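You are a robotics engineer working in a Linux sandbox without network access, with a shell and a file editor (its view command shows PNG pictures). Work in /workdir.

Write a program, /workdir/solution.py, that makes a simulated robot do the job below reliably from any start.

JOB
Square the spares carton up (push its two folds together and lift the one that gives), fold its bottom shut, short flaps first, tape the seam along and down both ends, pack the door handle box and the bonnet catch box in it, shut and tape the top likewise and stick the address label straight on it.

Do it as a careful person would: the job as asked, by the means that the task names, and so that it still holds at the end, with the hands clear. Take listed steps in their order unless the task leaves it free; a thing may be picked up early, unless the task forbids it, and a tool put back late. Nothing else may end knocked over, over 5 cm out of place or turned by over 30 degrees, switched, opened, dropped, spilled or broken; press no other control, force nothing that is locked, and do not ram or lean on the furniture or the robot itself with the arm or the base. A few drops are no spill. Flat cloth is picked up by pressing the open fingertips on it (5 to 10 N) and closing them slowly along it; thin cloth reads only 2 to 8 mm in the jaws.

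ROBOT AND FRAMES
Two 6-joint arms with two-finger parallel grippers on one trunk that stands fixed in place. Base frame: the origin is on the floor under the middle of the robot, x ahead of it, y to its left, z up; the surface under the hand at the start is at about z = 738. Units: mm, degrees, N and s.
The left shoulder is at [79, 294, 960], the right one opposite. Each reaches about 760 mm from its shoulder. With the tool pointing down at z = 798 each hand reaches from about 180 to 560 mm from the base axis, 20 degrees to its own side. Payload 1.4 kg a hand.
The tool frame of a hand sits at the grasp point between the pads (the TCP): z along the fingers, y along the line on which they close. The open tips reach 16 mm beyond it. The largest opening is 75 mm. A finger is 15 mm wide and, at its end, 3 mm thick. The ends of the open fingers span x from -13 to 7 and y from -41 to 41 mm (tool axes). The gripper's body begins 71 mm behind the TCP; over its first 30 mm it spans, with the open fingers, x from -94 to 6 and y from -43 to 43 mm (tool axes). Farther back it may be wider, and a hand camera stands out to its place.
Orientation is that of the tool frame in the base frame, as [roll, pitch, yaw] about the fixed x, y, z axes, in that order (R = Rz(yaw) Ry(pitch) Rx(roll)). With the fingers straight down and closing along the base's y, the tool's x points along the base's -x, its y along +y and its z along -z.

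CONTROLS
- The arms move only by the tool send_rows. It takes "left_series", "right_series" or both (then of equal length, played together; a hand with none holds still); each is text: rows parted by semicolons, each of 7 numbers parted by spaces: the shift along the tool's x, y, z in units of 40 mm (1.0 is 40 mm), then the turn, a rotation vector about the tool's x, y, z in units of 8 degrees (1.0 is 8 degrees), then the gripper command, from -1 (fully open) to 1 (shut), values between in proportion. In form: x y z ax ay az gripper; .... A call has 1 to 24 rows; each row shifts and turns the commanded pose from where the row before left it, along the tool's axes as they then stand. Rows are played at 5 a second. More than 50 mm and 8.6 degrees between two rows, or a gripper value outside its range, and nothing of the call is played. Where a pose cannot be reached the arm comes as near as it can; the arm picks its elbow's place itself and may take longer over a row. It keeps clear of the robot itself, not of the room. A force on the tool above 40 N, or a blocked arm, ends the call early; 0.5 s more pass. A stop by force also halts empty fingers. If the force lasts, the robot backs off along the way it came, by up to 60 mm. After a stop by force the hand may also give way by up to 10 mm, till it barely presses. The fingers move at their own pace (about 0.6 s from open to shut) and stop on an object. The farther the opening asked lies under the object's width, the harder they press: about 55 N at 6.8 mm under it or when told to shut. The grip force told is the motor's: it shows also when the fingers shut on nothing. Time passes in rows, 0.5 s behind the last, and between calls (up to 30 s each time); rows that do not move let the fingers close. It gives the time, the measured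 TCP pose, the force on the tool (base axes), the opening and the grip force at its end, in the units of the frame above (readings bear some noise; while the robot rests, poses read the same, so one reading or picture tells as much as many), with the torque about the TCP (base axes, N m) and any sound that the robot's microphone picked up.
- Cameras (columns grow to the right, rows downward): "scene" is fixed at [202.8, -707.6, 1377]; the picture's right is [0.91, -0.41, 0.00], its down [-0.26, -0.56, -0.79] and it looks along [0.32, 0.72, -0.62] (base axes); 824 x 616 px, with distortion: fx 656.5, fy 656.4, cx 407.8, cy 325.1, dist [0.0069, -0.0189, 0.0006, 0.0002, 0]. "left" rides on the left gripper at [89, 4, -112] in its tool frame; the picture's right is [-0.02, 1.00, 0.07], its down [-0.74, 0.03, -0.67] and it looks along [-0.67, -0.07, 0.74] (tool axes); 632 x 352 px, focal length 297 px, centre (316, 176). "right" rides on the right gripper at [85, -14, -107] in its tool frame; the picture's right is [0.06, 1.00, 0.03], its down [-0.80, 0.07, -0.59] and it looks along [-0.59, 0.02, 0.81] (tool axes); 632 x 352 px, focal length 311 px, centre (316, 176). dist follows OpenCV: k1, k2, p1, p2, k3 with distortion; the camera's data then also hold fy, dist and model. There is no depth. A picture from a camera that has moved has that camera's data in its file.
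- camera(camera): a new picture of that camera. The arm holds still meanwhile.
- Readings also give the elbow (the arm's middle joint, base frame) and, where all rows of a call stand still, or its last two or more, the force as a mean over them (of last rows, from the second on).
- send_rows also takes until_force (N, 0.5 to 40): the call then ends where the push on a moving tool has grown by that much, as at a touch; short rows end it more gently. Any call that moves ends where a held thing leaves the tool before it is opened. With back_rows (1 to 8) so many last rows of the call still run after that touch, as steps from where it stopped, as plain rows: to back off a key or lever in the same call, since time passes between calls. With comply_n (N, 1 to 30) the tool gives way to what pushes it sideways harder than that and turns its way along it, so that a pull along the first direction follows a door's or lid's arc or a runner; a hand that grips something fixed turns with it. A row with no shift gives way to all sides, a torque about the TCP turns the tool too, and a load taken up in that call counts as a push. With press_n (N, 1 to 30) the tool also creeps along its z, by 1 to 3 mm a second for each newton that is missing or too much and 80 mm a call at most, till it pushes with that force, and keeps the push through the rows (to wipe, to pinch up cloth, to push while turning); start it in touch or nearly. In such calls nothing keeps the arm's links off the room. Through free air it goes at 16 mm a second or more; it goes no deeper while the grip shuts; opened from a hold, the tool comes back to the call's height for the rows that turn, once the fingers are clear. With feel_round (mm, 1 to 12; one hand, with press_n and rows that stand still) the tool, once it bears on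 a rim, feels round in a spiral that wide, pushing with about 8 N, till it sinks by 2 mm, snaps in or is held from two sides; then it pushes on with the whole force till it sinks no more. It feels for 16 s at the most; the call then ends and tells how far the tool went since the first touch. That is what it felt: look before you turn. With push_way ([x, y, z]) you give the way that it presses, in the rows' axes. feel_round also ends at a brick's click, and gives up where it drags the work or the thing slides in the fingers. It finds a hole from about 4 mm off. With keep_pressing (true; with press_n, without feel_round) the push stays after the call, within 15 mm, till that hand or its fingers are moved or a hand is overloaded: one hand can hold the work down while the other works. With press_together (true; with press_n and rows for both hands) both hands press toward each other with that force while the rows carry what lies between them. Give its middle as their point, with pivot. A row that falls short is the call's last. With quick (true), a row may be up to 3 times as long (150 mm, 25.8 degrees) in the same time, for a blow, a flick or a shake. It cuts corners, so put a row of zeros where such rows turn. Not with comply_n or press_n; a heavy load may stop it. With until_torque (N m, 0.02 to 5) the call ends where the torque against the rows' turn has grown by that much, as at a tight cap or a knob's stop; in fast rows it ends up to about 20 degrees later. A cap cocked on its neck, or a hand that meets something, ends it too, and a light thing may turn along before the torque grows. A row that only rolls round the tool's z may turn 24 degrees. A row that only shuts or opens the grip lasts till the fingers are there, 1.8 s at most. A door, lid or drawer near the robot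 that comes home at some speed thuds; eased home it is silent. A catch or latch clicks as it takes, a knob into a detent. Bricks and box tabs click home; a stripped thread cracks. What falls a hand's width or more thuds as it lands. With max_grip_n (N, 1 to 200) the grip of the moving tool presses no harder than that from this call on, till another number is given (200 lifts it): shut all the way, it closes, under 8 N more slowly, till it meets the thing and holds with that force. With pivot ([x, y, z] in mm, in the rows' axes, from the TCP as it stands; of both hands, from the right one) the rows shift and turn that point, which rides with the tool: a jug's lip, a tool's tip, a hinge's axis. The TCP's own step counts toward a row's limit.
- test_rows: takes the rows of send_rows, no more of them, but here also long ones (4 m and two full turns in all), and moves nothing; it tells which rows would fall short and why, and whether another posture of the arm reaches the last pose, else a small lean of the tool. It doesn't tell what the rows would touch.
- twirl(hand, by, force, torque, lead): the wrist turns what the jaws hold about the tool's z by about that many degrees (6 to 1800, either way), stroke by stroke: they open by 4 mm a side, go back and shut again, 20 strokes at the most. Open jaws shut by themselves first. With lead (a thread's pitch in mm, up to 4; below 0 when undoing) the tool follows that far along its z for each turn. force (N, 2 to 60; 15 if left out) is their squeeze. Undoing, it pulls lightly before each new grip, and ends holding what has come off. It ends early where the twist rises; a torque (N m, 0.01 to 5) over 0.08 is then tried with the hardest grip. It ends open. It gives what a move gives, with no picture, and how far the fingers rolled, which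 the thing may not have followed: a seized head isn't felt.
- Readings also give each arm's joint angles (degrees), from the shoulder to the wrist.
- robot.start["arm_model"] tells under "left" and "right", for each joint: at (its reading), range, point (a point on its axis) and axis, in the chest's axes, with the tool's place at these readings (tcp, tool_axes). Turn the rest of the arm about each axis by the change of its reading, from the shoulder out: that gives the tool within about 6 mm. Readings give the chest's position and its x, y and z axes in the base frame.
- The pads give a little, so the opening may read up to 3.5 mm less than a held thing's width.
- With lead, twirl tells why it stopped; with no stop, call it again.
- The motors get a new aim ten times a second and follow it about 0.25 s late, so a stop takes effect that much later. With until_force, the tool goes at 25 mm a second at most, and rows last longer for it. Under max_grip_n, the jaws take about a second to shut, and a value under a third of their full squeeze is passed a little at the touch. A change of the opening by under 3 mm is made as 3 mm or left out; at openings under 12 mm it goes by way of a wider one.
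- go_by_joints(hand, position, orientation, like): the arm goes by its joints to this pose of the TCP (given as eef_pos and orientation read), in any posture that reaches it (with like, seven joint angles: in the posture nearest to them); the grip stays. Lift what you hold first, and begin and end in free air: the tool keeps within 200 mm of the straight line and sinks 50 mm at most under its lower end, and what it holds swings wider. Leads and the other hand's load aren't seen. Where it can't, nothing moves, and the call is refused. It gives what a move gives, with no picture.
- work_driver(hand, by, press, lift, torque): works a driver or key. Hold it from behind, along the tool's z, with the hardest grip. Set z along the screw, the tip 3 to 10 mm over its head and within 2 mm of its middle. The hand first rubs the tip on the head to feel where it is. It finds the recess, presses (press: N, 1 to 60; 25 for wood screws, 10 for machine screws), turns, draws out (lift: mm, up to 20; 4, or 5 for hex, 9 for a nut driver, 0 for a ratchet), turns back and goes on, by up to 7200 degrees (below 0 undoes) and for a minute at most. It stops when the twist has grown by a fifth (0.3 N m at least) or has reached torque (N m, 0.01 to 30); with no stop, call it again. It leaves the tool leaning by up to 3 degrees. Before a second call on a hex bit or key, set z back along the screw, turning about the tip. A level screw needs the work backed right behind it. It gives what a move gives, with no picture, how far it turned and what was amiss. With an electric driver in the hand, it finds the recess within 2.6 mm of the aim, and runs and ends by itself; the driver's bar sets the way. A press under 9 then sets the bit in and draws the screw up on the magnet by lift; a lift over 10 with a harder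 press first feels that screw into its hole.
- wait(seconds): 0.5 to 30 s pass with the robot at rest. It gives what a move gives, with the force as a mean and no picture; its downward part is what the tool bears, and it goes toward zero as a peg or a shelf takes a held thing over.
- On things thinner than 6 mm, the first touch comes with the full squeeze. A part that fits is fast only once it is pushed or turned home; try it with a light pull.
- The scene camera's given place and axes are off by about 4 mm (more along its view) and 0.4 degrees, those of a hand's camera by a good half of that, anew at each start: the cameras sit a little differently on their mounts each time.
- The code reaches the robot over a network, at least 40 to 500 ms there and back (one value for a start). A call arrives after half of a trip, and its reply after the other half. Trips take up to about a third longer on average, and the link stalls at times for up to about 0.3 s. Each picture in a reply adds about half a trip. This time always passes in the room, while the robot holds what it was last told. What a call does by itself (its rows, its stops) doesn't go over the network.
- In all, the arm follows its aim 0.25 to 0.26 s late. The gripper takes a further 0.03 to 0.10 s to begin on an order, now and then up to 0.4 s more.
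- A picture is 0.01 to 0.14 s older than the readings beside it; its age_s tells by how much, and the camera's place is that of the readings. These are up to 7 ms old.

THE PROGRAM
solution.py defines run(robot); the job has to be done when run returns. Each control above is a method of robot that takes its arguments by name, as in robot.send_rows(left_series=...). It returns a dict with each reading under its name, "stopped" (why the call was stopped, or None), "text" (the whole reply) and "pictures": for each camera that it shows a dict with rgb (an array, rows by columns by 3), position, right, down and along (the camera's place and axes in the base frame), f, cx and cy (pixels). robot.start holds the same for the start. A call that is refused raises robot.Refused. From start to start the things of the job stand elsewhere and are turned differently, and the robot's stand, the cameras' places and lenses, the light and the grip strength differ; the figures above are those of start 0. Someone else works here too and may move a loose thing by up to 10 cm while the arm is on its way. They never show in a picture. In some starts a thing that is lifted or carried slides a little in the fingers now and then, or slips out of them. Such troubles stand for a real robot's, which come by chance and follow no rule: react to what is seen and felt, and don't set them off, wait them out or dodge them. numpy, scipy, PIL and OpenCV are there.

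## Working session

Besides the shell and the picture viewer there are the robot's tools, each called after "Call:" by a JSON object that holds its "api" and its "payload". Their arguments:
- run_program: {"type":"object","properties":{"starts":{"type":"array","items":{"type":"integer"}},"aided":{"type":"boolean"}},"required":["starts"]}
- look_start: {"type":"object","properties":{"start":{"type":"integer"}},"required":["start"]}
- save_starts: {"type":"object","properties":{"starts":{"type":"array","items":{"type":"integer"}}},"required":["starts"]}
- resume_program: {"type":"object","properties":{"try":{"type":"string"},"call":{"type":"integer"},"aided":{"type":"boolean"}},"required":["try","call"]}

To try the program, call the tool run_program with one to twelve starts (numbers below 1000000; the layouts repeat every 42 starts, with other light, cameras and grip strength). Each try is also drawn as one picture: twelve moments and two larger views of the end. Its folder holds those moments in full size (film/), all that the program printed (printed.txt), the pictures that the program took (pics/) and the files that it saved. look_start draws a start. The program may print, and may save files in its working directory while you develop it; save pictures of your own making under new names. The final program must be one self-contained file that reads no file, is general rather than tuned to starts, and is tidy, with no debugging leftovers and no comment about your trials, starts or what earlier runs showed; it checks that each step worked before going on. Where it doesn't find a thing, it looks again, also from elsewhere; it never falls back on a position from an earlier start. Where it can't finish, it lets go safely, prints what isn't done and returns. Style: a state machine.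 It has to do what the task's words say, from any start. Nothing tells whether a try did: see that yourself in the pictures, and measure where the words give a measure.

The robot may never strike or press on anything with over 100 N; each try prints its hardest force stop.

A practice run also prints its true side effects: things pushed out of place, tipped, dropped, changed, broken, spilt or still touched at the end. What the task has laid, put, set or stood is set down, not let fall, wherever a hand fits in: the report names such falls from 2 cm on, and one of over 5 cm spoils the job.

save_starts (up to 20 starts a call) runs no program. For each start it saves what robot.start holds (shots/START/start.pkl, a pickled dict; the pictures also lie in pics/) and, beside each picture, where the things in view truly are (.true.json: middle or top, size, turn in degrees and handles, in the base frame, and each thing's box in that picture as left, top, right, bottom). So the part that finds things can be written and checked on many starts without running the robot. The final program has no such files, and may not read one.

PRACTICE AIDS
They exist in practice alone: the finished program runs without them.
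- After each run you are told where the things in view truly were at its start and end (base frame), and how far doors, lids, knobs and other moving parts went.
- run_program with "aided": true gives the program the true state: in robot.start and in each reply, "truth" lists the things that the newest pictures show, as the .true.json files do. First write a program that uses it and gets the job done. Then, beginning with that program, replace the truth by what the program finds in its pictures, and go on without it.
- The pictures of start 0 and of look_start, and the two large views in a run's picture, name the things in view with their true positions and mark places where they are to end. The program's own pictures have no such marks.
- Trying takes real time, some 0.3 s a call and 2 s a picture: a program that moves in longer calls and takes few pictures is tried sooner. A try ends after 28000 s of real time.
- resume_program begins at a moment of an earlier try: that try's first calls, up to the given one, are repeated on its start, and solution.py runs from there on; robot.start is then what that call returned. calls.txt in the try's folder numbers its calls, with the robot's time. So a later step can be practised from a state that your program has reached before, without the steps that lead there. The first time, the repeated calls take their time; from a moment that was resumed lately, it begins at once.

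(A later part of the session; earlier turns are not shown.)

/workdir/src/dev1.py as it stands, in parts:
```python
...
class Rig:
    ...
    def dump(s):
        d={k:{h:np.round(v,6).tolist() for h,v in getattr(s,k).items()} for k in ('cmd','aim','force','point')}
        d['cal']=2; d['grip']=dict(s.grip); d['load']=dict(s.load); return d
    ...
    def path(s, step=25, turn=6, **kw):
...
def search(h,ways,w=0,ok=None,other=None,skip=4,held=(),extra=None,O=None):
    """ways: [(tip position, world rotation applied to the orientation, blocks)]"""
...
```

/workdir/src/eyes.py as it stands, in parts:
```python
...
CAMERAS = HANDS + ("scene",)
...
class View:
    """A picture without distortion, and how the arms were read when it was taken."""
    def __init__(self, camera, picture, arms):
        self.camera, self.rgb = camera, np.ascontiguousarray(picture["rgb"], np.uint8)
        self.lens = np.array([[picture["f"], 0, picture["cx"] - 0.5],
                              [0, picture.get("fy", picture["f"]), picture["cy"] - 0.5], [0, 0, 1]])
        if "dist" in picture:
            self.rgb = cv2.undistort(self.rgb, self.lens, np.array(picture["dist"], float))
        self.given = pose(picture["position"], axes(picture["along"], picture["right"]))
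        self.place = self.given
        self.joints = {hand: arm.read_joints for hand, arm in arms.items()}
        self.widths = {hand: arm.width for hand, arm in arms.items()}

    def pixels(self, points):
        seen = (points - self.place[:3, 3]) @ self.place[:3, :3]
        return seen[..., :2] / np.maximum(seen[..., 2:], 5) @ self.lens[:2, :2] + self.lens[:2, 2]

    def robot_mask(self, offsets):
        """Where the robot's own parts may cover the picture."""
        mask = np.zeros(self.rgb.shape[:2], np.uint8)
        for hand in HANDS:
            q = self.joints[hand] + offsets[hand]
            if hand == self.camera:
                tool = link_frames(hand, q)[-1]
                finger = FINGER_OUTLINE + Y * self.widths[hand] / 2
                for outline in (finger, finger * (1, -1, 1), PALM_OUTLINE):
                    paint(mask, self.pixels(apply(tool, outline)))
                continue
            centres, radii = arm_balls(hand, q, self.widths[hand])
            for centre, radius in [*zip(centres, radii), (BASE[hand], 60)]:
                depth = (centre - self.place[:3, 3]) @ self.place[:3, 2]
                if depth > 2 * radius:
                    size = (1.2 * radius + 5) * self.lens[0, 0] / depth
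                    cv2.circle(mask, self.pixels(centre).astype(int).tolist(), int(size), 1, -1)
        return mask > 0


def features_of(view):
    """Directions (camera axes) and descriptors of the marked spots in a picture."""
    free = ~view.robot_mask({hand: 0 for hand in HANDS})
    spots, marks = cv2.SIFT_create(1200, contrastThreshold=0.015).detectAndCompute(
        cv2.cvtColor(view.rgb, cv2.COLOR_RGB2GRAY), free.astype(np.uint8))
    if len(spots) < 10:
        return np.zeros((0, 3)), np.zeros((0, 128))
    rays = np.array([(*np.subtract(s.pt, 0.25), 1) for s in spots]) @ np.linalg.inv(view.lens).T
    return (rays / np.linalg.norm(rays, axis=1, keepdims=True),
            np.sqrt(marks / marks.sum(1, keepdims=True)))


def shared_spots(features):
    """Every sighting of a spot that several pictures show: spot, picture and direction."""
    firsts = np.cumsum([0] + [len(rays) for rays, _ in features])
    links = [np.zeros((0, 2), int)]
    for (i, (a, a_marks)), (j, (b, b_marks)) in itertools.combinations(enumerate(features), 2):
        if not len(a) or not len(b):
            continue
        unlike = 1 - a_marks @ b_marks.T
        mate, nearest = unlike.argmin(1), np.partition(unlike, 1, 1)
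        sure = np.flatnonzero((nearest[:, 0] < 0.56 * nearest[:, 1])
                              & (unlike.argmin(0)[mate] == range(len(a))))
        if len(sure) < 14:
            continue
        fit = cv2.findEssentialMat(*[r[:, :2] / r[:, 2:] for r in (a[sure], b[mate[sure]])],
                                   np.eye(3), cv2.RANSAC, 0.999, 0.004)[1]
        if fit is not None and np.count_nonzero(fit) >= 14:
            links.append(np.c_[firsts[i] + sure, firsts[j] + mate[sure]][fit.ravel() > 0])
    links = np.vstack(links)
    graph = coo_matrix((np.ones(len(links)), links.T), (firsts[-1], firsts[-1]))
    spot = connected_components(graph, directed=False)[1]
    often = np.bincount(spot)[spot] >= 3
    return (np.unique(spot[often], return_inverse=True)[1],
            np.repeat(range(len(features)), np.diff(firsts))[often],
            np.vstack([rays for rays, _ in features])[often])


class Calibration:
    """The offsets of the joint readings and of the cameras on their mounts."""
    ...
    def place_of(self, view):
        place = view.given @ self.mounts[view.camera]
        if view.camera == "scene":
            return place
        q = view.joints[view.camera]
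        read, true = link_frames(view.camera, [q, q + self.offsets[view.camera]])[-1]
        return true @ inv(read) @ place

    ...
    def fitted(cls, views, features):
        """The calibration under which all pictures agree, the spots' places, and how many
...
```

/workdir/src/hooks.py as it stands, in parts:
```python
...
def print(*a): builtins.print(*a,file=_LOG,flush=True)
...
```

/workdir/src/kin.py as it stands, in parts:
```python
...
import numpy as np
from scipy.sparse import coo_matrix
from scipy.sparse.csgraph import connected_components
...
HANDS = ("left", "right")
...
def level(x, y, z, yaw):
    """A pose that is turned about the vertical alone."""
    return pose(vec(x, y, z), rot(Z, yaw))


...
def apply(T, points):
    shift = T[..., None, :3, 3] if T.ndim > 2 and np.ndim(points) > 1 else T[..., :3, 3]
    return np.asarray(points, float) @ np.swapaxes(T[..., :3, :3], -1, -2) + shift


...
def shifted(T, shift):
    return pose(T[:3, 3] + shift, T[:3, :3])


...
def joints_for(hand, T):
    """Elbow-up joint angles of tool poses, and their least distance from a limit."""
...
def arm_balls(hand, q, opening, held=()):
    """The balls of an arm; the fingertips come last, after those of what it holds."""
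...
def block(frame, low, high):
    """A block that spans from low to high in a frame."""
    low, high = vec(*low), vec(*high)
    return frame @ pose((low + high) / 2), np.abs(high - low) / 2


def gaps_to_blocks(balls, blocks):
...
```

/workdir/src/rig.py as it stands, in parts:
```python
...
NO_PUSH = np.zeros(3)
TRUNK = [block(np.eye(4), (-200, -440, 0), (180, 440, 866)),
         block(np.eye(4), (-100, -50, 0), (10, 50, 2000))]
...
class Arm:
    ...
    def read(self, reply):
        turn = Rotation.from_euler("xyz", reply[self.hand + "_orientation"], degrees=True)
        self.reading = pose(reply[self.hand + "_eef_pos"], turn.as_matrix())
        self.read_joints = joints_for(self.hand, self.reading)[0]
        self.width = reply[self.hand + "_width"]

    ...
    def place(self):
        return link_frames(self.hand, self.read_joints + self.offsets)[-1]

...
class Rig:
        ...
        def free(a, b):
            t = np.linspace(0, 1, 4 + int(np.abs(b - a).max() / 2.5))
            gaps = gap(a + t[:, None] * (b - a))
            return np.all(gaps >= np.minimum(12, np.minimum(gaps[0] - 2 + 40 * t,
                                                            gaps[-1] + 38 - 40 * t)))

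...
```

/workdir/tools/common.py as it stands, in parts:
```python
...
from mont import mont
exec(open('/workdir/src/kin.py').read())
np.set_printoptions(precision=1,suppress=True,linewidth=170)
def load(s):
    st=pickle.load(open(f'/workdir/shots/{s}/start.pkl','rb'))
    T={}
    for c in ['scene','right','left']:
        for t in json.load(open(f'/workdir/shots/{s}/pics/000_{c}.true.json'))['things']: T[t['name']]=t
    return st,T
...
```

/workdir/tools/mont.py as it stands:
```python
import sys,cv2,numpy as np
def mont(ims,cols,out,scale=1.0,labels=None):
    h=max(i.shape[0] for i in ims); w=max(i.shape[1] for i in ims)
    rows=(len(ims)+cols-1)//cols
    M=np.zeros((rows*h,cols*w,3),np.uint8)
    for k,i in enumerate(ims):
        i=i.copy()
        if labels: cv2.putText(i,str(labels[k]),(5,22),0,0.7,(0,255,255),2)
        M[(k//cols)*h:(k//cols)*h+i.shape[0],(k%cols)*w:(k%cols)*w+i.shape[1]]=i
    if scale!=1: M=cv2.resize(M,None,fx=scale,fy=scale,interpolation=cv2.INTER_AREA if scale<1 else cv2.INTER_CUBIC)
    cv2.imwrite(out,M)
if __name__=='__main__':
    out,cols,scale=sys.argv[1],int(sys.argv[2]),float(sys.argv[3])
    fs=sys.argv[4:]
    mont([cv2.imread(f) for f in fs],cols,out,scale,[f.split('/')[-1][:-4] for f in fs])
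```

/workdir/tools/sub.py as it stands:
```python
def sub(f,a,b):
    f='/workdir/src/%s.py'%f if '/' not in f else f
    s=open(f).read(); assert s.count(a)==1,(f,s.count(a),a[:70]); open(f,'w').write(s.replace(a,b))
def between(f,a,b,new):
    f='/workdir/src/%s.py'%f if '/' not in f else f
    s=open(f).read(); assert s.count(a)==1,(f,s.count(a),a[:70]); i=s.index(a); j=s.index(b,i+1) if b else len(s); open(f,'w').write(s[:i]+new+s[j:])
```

```bash
cd /workdir && python3 - <<'P'
exec(open('tools/common.py').read())
import re
Q=[];B=[]
for d in sorted(glob.glob('runs/048_*')):
    for T,t in pickle.load(open(d+'/probe.pkl','rb')):
        first=int(re.search(r'row (\d+)',t).group(1)) if 'every row' not in t else 23
        for r,z in enumerate(range(200,-1,-10),2):
            if r<=first:
                Q.append(joints_for('right',shifted(T,Z*z))[0]); B.append(r==first)
Q=np.array(Q);B=np.array(B); balls=arm_balls('right',Q,0)
res=[]
for x in range(150,200,5):
  for y in range(330,460,5):
    for z in range(850,960,10):
        g=gaps_to_blocks(balls,[block(np.eye(4),(-200,-y,0),(x,y,z))])[:,3:].min(-1)
        res.append((np.maximum(g[B],0).sum()+np.maximum(-g[~B],0).sum(),x,y,z))
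res.sort(); print(res[:6])
_,x,y,z=res[0]
for x,y,z in ((x,y,z),(180,y,866)):
    g=gaps_to_blocks(balls,[block(np.eye(4),(-200,-y,0),(x,y,z))])[:,3:].min(-1); print(np.sort(g[B]),np.sort(g[~B])[:10])
P
```

```text
[(np.float64(189.7053686633), 155, 435, 850), (np.float64(202.3314893969747), 150, 435, 850), (np.float64(203.52474787563102), 160, 430, 850), (np.float64(207.90765296143627), 160, 435, 850), (np.float64(209.23971104308308), 155, 430, 850), (np.float64(213.36515642606946), 165, 430, 850)]
[-17.4 -14.7 -14.4 -12.5  -7.6  -5.2  -1.   -0.5   0.7   0.8   1.3   1.4   1.7   2.2   2.3   2.9   4.5   5.2   6.4   7.    8.    8.1   8.5  41.7] [-18.2 -17.7 -10.3  -7.7  -7.4  -4.4  -3.2  -2.8  -2.8  -2.8]
[-33.4 -30.4 -28.5 -25.7 -23.7 -15.7 -13.7 -12.7 -12.2  -9.6  -7.9  -7.6  -7.5  -6.8  -6.7  -6.3  -4.4  -4.3  -3.9  -2.2  -2.1  -0.7   0.9  37.4] [-23.4 -20.4 -19.2 -18.5 -18.2 -18.2 -18.2 -17.9 -15.7 -15.4]
```

View /workdir/start0/pics/000_scene.png

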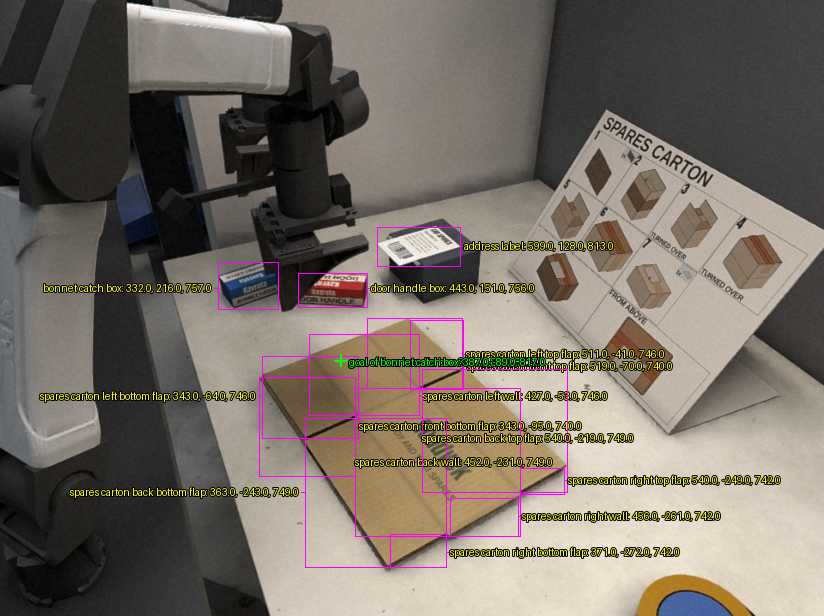

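```bash
cd /workdir && python3 - <<'P'
exec(open('tools/sub.py').read())
sub('src/rig.py','block(np.eye(4), (-200, -440, 0), (180, 440, 866))','block(np.eye(4), (-200, -438, 0), (168, 438, 860))')
P
cat > tools/off.py <<'P'
"""offline: load a run's views with the real program's classes"""
import sys,pickle,json,glob,os,time
sys.path.insert(0,'/workdir/tools')
from mont import mont
for _n in ('kin','rig','eyes','things'):
    if os.path.exists('/workdir/src/%s.py'%_n): exec(compile(open('/workdir/src/%s.py'%_n).read(),'/workdir/src/%s.py'%_n,'exec'))
np.set_printoptions(precision=1,suppress=True,linewidth=170)
def rundir(p): return sorted(glob.glob('/workdir/runs/'+p+'*' if not p[-1:]=='$' else '/workdir/runs/'+p[:-1]))[0]
class _A: pass
def load_views(d):
    L=pickle.load(open(d+'/log.pkl','rb'))
    fs=[f for f in sorted(glob.glob(d+'/pics/*.png')) if not os.path.basename(f).startswith('000')]
    V=[]
    for v in L['views']:
        if v['number']==0: continue
        f=fs[v['number']-1]; P=json.load(open(f[:-4]+'.json')); P['rgb']=cv2.imread(f)[:,:,::-1]
        arms={}
        for h in HANDS: a=arms[h]=_A(); a.read_joints=v['joints'][h]; a.width=v['widths'][h]; a.held=v.get('held',{}).get(h,())
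        w=View(v['camera'],P,arms); w.place=v['place']; w.file=f; w.number=v['number']; V.append(w)
    cams=[c for c in L['calls'] if c[0]=='camera']
    for w in V: w.truth={t['name']:t for t in cams[w.number-1][2].get('truth') or []}
    return L,V
def calibrated(d):
    L,V=load_views(d); c=d+'/cal.pkl'
    if not os.path.exists(c):
        cal,spots,n=Calibration.fitted(V,[features_of(v) for v in V]); pickle.dump((vars(cal),spots,n),open(c,'wb'))
    v,spots,n=pickle.load(open(c,'rb')); cal=Calibration(); vars(cal).update(v)
    T={}
    for w in V: w.place=cal.place_of(w); T.update(w.truth)
    return cal,spots,V,T
P
python3 - <<'P'
exec(open('tools/off.py').read())
for d in sorted(glob.glob('runs/04[78]_*')):
    cal,spots,V,T=calibrated(d); print(d,len(V),len(spots),cal.offsets)
for n,t in T.items(): print({k:v for k,v in t.items() if k!='box'})
ims=[cv2.resize(v.rgb[:,:,::-1],(632,352)) for v in V[:3]+V[21:26]+V[-3:]+V[10:11]]
mont(ims,3,'v/a.png',0.8)
P
```

```text
runs/047_start24 47 752 {'left': array([-0.8,  0.3,  0.5, -2.2,  1.3, -3.5]), 'right': array([-1. ,  0.9, -0.8,  0.4,  0.5, -0.9])}
runs/048_start10 47 997 {'left': array([-1. ,  0.9,  0. , -0.3,  0.2, -0.4]), 'right': array([-0.9,  0.8, -0. ,  2.6,  0.1, -2.7])}
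runs/048_start22 47 884 {'left': array([ 2.3,  1.9, -0.7,  4.7, -2.3,  0.5]), 'right': array([ 0.2,  0.9, -0. ,  0.7,  1.7,  2.7])}
runs/048_start33 47 632 {'left': array([-0.3,  0.8, -0.2, -1.6, -2.2, -2.6]), 'right': array([-1.1,  0.9, -0.1,  0.7, -0.5, -2.5])}
{'name': 'spares carton', 'centre': [436.0, -344.0, 741.0], 'size': [210.0, 101.0, 4.0], 'yaw': -112.0, 'tilt': 0, 'foot_top_z': [739.0, 742.0]}
{'name': 'door handle box', 'centre': [466.0, -35.0, 756.0], 'size': [123.0, 43.0, 34.0], 'yaw': 105.0, 'tilt': 0, 'foot_top_z': [739.0, 773.0]}
{'name': 'spares carton inside', 'top': [394.0, -327.0, 817.0], 'size': [198.0, 138.0], 'yaw': -112.0}
{'name': 'bonnet catch box', 'centre': [356.0, -81.0, 757.0], 'size': [80.0, 49.0, 36.0], 'yaw': -127.0, 'tilt': 0, 'foot_top_z': [739.0, 775.0]}
{'name': 'address label', 'centre': [592.0, -21.0, 814.0], 'size': [76.0, 114.0, 0.0], 'yaw': -120.0, 'tilt': 0, 'foot_top_z': [813.0, 815.0]}
{'name': 'spares carton left bottom flap', 'centre': [368.0, -284.0, 747.0], 'handles': [[332.0, -295.0, 748.0]], 'moves': 'turns', 'axis': [-0.37, -0.93, 0.03], 'pivot': [404.0, -298.0, 747.0], 'now': 0.0, 'shut_open': [90.0, 0.0]}
{'name': 'spares carton front bottom flap', 'centre': [353.0, -311.0, 741.0], 'handles': [[338.0, -268.0, 741.0]], 'moves': 'turns', 'axis': [0.37, 0.93, 0.0], 'pivot': [389.0, -325.0, 741.0], 'now': 0.0, 'shut_open': [90.0, 0.0]}
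{'name': 'spares carton back bottom flap', 'centre': [298.0, -450.0, 750.0], 'handles': [[257.0, -470.0, 750.0]], 'moves': 'turns', 'axis': [-0.37, -0.93, 0.0], 'pivot': [333.0, -464.0, 750.0], 'now': 0.0, 'shut_open': [90.0, 0.0]}
{'name': 'spares carton left wall', 'centre': [447.0, -316.0, 747.0], 'moves': 'turns', 'axis': [-0.93, 0.37, 0.0], 'pivot': [419.0, -385.0, 748.0], 'now': 2.0, 'shut_open': [90.0, 0.0]}
{'name': 'spares carton right bottom flap', 'centre': [290.0, -479.0, 743.0], 'handles': [[271.0, -446.0, 743.0]], 'moves': 'turns', 'axis': [0.37, 0.93, -0.03], 'pivot': [326.0, -493.0, 743.0], 'now': -0.0, 'shut_open': [90.0, 0.0]}
{'name': 'spares carton back wall', 'centre': [380.0, -483.0, 750.0], 'moves': 'turns', 'axis': [-0.93, 0.37, 0.0], 'pivot': [341.0, -580.0, 748.0], 'now': 178.0, 'shut_open': [90.0, 0.0]}
{'name': 'spares carton left top flap', 'centre': [526.0, -347.0, 747.0], 'handles': [[554.0, -358.0, 747.0]], 'moves': 'turns', 'axis': [0.37, 0.93, -0.03], 'pivot': [490.0, -333.0, 747.0], 'now': 0.0, 'shut_open': [90.0, 0.0]}
{'name': 'spares carton front top flap', 'centre': [518.0, -377.0, 741.0], 'handles': [[546.0, -388.0, 741.0]], 'moves': 'turns', 'axis': [-0.37, -0.93, 0.0], 'pivot': [483.0, -362.0, 741.0], 'now': 0.0, 'shut_open': [90.0, 0.0]}
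{'name': 'leaflet', 'centre': [728.0, -367.0, 872.0], 'size': [420.0, 193.0, 265.0], 'yaw': -104.0, 'tilt': 0, 'foot_top_z': [739.0, 1004.0]}
{'name': 'spares carton back top flap', 'centre': [463.0, -516.0, 750.0], 'handles': [[490.0, -527.0, 750.0]], 'moves': 'turns', 'axis': [0.37, 0.93, 0.0], 'pivot': [427.0, -502.0, 750.0], 'now': 0.0, 'shut_open': [90.0, 0.0]}
{'name': 'label feeder', 'centre': [615.0, -34.0, 776.0], 'size': [120.0, 118.0, 75.0], 'yaw': -120.0, 'tilt': 0, 'foot_top_z': [739.0, 814.0]}
{'name': 'blue tape gun', 'centre': [507.0, -679.0, 768.0], 'size': [307.0, 125.0, 58.0], 'yaw': -11.0, 'tilt': 0, 'foot_top_z': [739.0, 797.0], 'handles': [[412.0, -678.0, 768.0]]}
```

View /workdir/v/a.png

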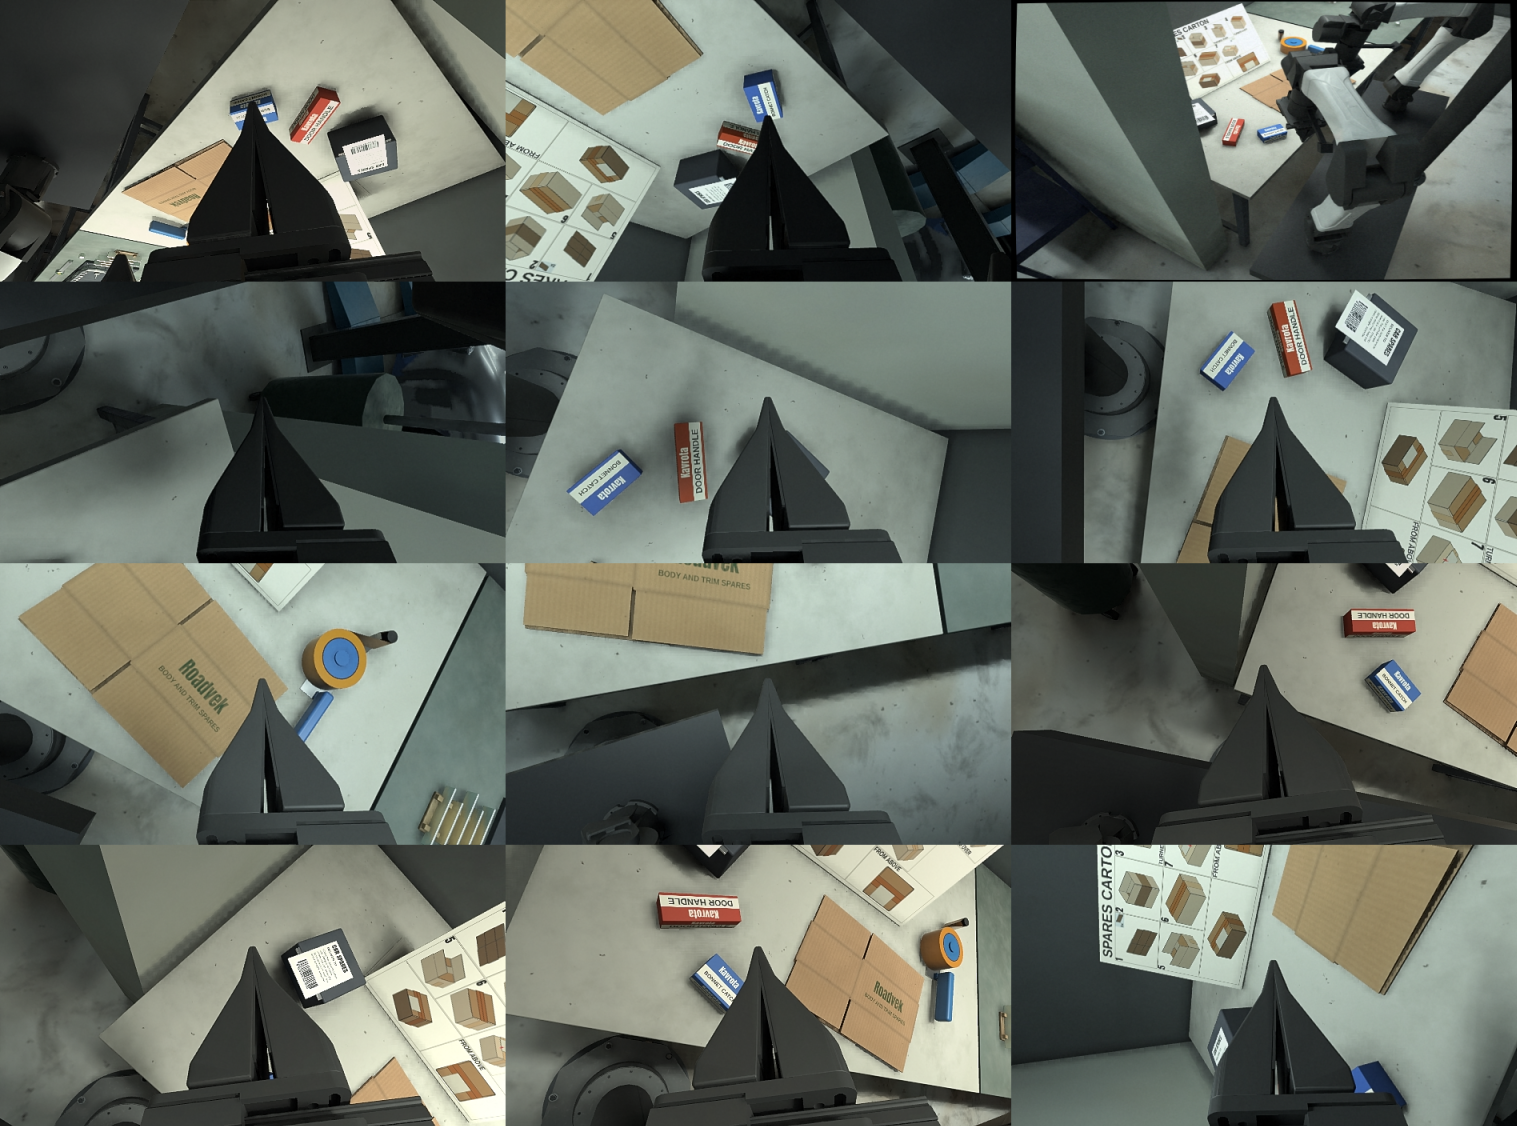

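```bash
cd /workdir && cat /tmp/b.py | head -50; python3 - <<'P'
exec(open('tools/common.py').read())
import matplotlib
P
cat > /tmp/c.py <<'P'
exec(open('tools/common.py').read())
ims=[]
for s in list(range(0,44)):
    st,T=load(s); H=np.zeros((200,200))
    for c,P in st['pictures'].items():
        im=cv2.GaussianBlur(P['rgb'].astype(np.float32),(0,0),.8); L=np.log(im+8); ch=np.dstack([L[...,0]-L[...,1],L[...,1]-L[...,2]])
        ok=(im.mean(2)>70)&(im.max(2)<245); w=np.zeros(2)
        for r in (.3,.15,.08): w=np.median(ch[ok&(np.linalg.norm(ch-w,axis=2)<r)],0)
        ch=(ch-w)[im.max(2)>40]
        H+=np.histogram2d(-ch[:,1],ch[:,0],200,[[-1.4,1.],[-1,1.4]])[0]
    H=cv2.applyColorMap(np.clip(np.log1p(H)*35,0,255).astype(np.uint8),cv2.COLORMAP_INFERNO)
    for v in (-.5,0,.5,1): H[:,int((v+1)/2.4*200)][::4]=160; H[int((1.4-v)/2.4*200)][::4]=160
    ims.append(H)
mont(ims[:28],7,'v/a.png',1)
P
python3 /tmp/c.py
```

```text
exec(open('tools/common.py').read())
ims=[]; out={}
for s in range(42):
    st,T=load(s); P=st['pictures']['scene']; z=T['door handle box']['foot_top_z'][0]
    L=np.log(cv2.GaussianBlur(P['rgb'].astype(np.float32).mean(2),(0,0),.8)+10); best=(-1,)
    a=np.arange(-100,1300,3.); b=np.arange(-1200,1000,3.)
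    for ang in np.arange(-62,30,1.):
        R=rot(Z,ang); G=a[:,None,None]*R[:,0]+b[None,:,None]*R[:,1]+Z*z
        uv=np.nan_to_num(proj(P,G),nan=-99).astype(np.float32); O=cv2.remap(L,uv[...,0],uv[...,1],cv2.INTER_LINEAR,borderValue=np.nan)
        ga=np.nan_to_num(np.roll(O,-1,0)-np.roll(O,1,0)); gb=np.nan_to_num(np.roll(O,-1,1)-np.roll(O,1,1))
        F=np.cumsum(np.clip((ga-2*abs(gb))/.3,0,1),1); K=np.cumsum(np.clip((-ga-2*abs(gb))/.2,0,1),1); S=np.cumsum(np.clip((abs(gb)-2*abs(ga)-.01)/.08,0,1),0)
        K=cv2.dilate(K[:,367:]-K[:,:-367],np.ones((9,1))); F=F[:,367:]-F[:,:-367]; S=S[267:]-S[:-267]
        sc=F[:-267]+K[267:]+S[:,367:]+cv2.dilate(S[:,:-367],np.ones((1,9)))
        i,j=np.unravel_index(sc.argmax(),sc.shape)
        if sc[i,j]>best[0]: best=(sc[i,j],ang,a[i]*R[:,0]+b[j+367]*R[:,1]+Z*z)
    _,ang,c=best; out[s]=(ang,c); R=rot(Z,ang)
    im=topdown(P,z,-100,1000,-900,600,5); px=lambda p:(int((600-p[1])/5),int((1000-p[0])/5))
    cv2.polylines(im,[np.array([px(c+R@vec(x,y,0)) for x,y in ((0,0),(800,0),(800,-1100),(0,-1100))])],True,(0,255,0))
    for h in HANDS: cv2.circle(im,px(BASE[h]),3,(0,0,255),-1); cv2.line(im,px(BASE[h]),px(st[h+'_eef_pos']),(0,0,255))
    cv2.circle(im,px((385,-65)),27,(255,0,0)); ims.append(im)
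    print(s,ang,c.round(),'front',round((vec(385,-65,z)-c)@R[:,0]),'wall',round(-(vec(385,-65,z)-c)@R[:,1]),'L',np.round(st['left_eef_pos']),'R',np.round(st['right_eef_pos']),T.get('spares carton',{}).get('size'))
pickle.dump(out,open('v/bench.pkl','wb')); mont(ims,6,'v/a.png',1,[str(s) for s in range(42)])Traceback (most recent call last):
  File "<stdin>", line 2, in <module>
ModuleNotFoundError: No module named 'matplotlib'
```

View /workdir/v/a.png

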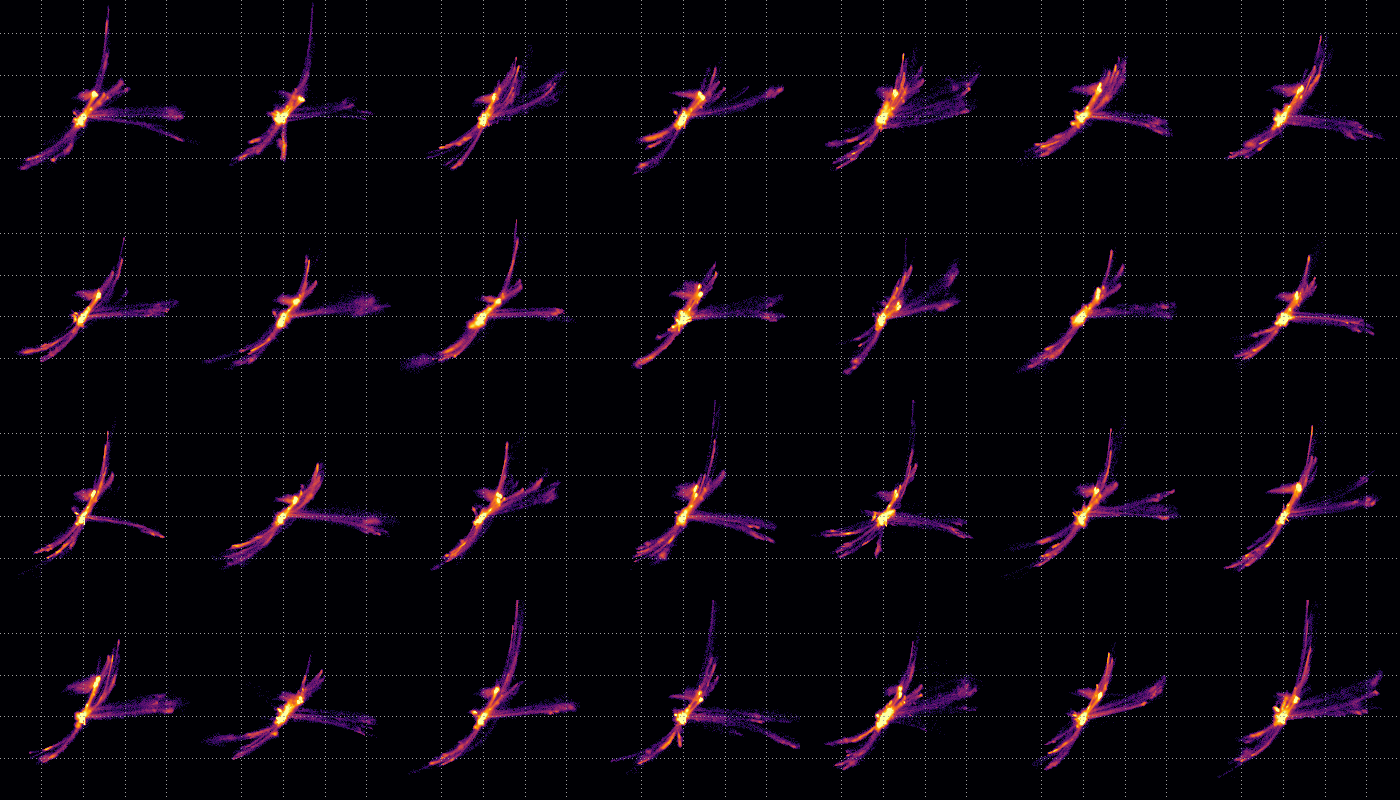

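```bash
cd /workdir && python3 - <<'P'
exec(open('tools/sub.py').read())
f='src/eyes.py'
sub(f,'''        self.widths = {hand: arm.width for hand, arm in arms.items()}
''','''        self.widths = {hand: arm.width for hand, arm in arms.items()}
        self.held = {hand: arm.held for hand, arm in arms.items()}
''')
sub(f,"arm_balls(hand, q, self.widths[hand])","arm_balls(hand, q, self.widths[hand], self.held[hand])")
sub(f,'''        return mask > 0

''','''        return mask > 0

    def tints(self):
        """Brightness, and the logarithms of red over green and of green over blue."""
        rgb = cv2.GaussianBlur(self.rgb.astype(np.float32), (0, 0), 0.7) + 8
        return rgb.mean(2), -np.diff(np.log(rgb))

    def develop(self, calibration, cast):
        """Places the picture in the room and rates each pixel, from -1 to 1, for each colour."""
        self.place = calibration.place_of(self)
        self.free = ~self.robot_mask(calibration.offsets) & self.rgb.any(2)
        bright, tints = self.tints()
        red, yellow = np.moveaxis(tints - cast, -1, 0)
        lit = np.clip((bright - 22) / 12, 0, 1)
        dark = (0.42 - bright / np.percentile(bright, 88)) / 0.2
        amounts = {"card": lit * np.minimum(0.5 * red + 0.87 * yellow, 2.2 * yellow - red) / 0.08 - 2,
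                   "red": lit * (red - 0.9 * np.maximum(yellow, 0)) / 0.1 - 2.5,
                   "blue": lit * (-0.8 * red - 0.6 * yellow) / 0.1 - 2.2,
                   "ink": lit * np.minimum(yellow - 0.1, 0.15 * yellow - red) / 0.04,
                   "dark": dark, "pale": -dark}
        self.shows = {name: (np.clip(amount, -1, 1) * self.free).astype(np.float16)
                      for name, amount in amounts.items()}
        self.slopes = np.dstack(np.gradient(np.log(bright + 10))[::-1]) * self.free[..., None]

    def sample(self, image, points):
        """The values of an image at a grid of points of the room; zero outside the picture."""
        return cv2.remap(image.astype(np.float32), self.pixels(points).astype(np.float32), None,
                         cv2.INTER_LINEAR)


def colour_cast(views):
    """The tint that a camera gives to grey."""
    tints = np.vstack([tints[(bright > 80) & (bright < 235)][::7]
                       for bright, tints in map(View.tints, views)])
    cast = np.zeros(2, np.float32)
    for radius in (0.3, 0.15, 0.08):
        cast = np.median(tints[np.linalg.norm(tints - cast, axis=1) < radius], 0)
    return cast

''')
sub('tools/off.py',"    for w in V: w.place=cal.place_of(w); T.update(w.truth)","    casts={c:colour_cast([w for w in V if w.camera==c]) for c in CAMERAS}\n    for w in V: w.develop(cal,casts[w.camera]); T.update(w.truth)")
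P
cat > /tmp/d.py <<'P'
exec(open('tools/off.py').read())
ims=[]
for d in sorted(glob.glob('runs/04[78]_*')):
    t=time.time(); cal,spots,V,T=calibrated(d); print(time.time()-t)
    z=T['spares carton']['foot_top_z'][0]
    h,e=np.histogram(spots[:,2],np.arange(z-10,z+22,1.)); print(z,h)
    for name,half,dz in (('blue tape gun',175,55),('blue tape gun',175,40),('label feeder',100,75)):
        t=T[name]; F=level(*t['centre'][:2],z+dz,t['yaw']); a=np.linspace(-half,half,350)
        G=apply(F,np.stack([*np.meshgrid(a,-a[50:-50] if half>100 else -a[::7][:50].repeat(1)[:0] if 0 else np.linspace(100,-100,250)),np.zeros((250,350))],-1))
        w=np.array([v.sample(v.free,G)>.99 for v in V]); I=np.array([v.sample(v.rgb,G) for v in V]); I[~w]=np.nan
        im=np.nan_to_num(np.nanmedian(I,0))[:,:,::-1].astype(np.uint8).copy(); im[125,::4]=0; im[::4,175]=0; ims.append(im)
mont(ims,3,'v/a.png',1.2)
P
python3 /tmp/d.py 2>&1 | grep -v Warn
```

```text
  im=np.nan_to_num(np.nanmedian(I,0))[:,:,::-1].astype(np.uint8).copy(); im[125,::4]=0; im[::4,175]=0; ims.append(im)
1.5865495204925537
737.0 [  0   3   4   3   4   4   1   5   3   8   3   9  13   7   8  10  19  31  59 101  87  25   9   8   5   0   2   1   3   0   2]
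1.5914337635040283
747.0 [  2   0   4   4   2   2   4   3   2   4   6   7   3   7  17  11  16  28  53 100  56  10   9  11   3   5   2   3   4   1   4]
1.5974819660186768
748.0 [ 3  2  2  2  2  5  4  7  5  2  4  1  5  9 10  6 15 36 75 63 27  6  5  3  5  3  1  7  2  3  5]
1.429938554763794
739.0 [ 4  2  1  1  3  2  2  2  3  7  3  6  1  2 10 11  9 11 10 16 18 10 15  7  5  7  3  2  3  3  1]
```

View /workdir/v/a.png

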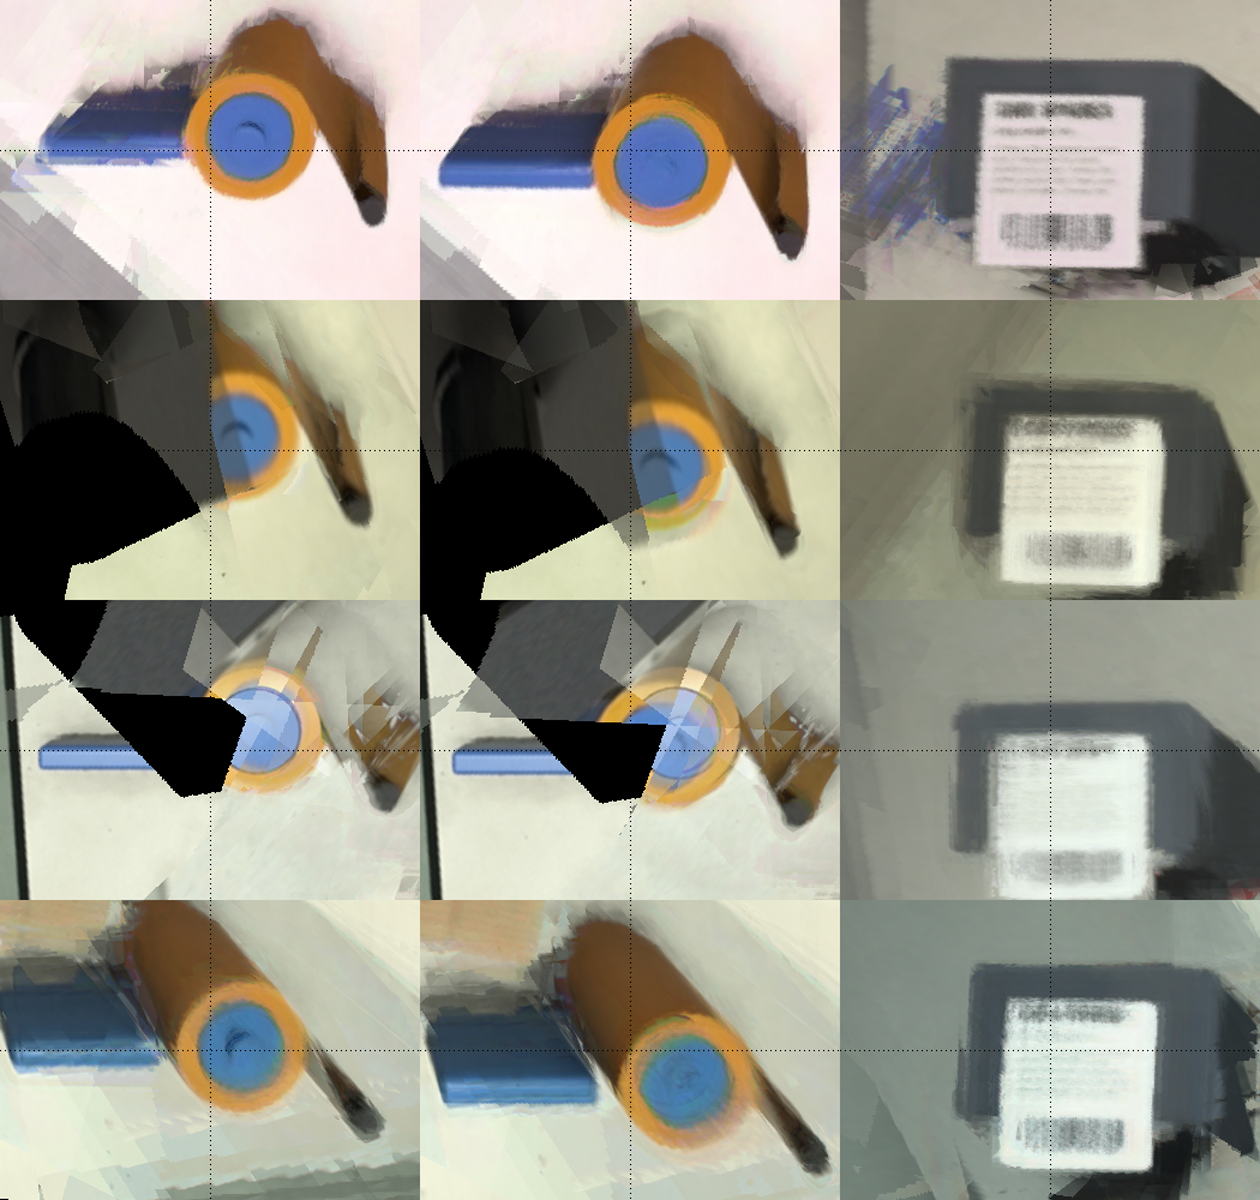

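```bash
cd /workdir && python3 - <<'P'
exec(open('tools/sub.py').read())
f='src/eyes.py'
sub(f,'''        dark = (0.42 - bright / np.percentile(bright, 88)) / 0.2
''','''        shade = np.log(bright + 10)
        total, share = [cv2.blur(np.float32(image * self.free), (41, 41)) for image in (shade, 1)]
        dark = (total / np.maximum(share, 1e-3) - shade) / 0.2
''')
sub(f,"np.gradient(np.log(bright + 10))","np.gradient(shade)")
sub('src/kin.py',"from scipy.sparse import coo_matrix","from scipy.optimize import minimize\nfrom scipy.sparse import coo_matrix")
P
cat > /tmp/d.py <<'P'
exec(open('tools/off.py').read())
ims=[]
for d in sorted(glob.glob('runs/048_*')):
    cal,spots,V,T=calibrated(d)
    for v in (V[2],V[24],V[25]):
        im=v.rgb[:,:,::-1].copy(); im=np.clip(255*(im/255)**.7,0,255).astype(np.uint8)
        C=np.array(list(itertools.product((-40,120),(-375,375),(850,895))),float)
        for i,j in itertools.combinations(range(8),2):
            if (C[i]!=C[j]).sum()==1:
                p=np.linspace(C[i],C[j],60); p=p[(p-v.place[:3,3])@v.place[:3,2]>20]
                for q in v.pixels(p): cv2.circle(im,q.astype(int).tolist(),1,(0,255,0))
        im[~v.free,2]=120
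        ims.append(cv2.resize(im,(632,352)))
mont(ims,3,'v/a.png',.8)
P
python3 /tmp/d.py 2>&1 | grep -v Warn
```

```text
(no output)
```

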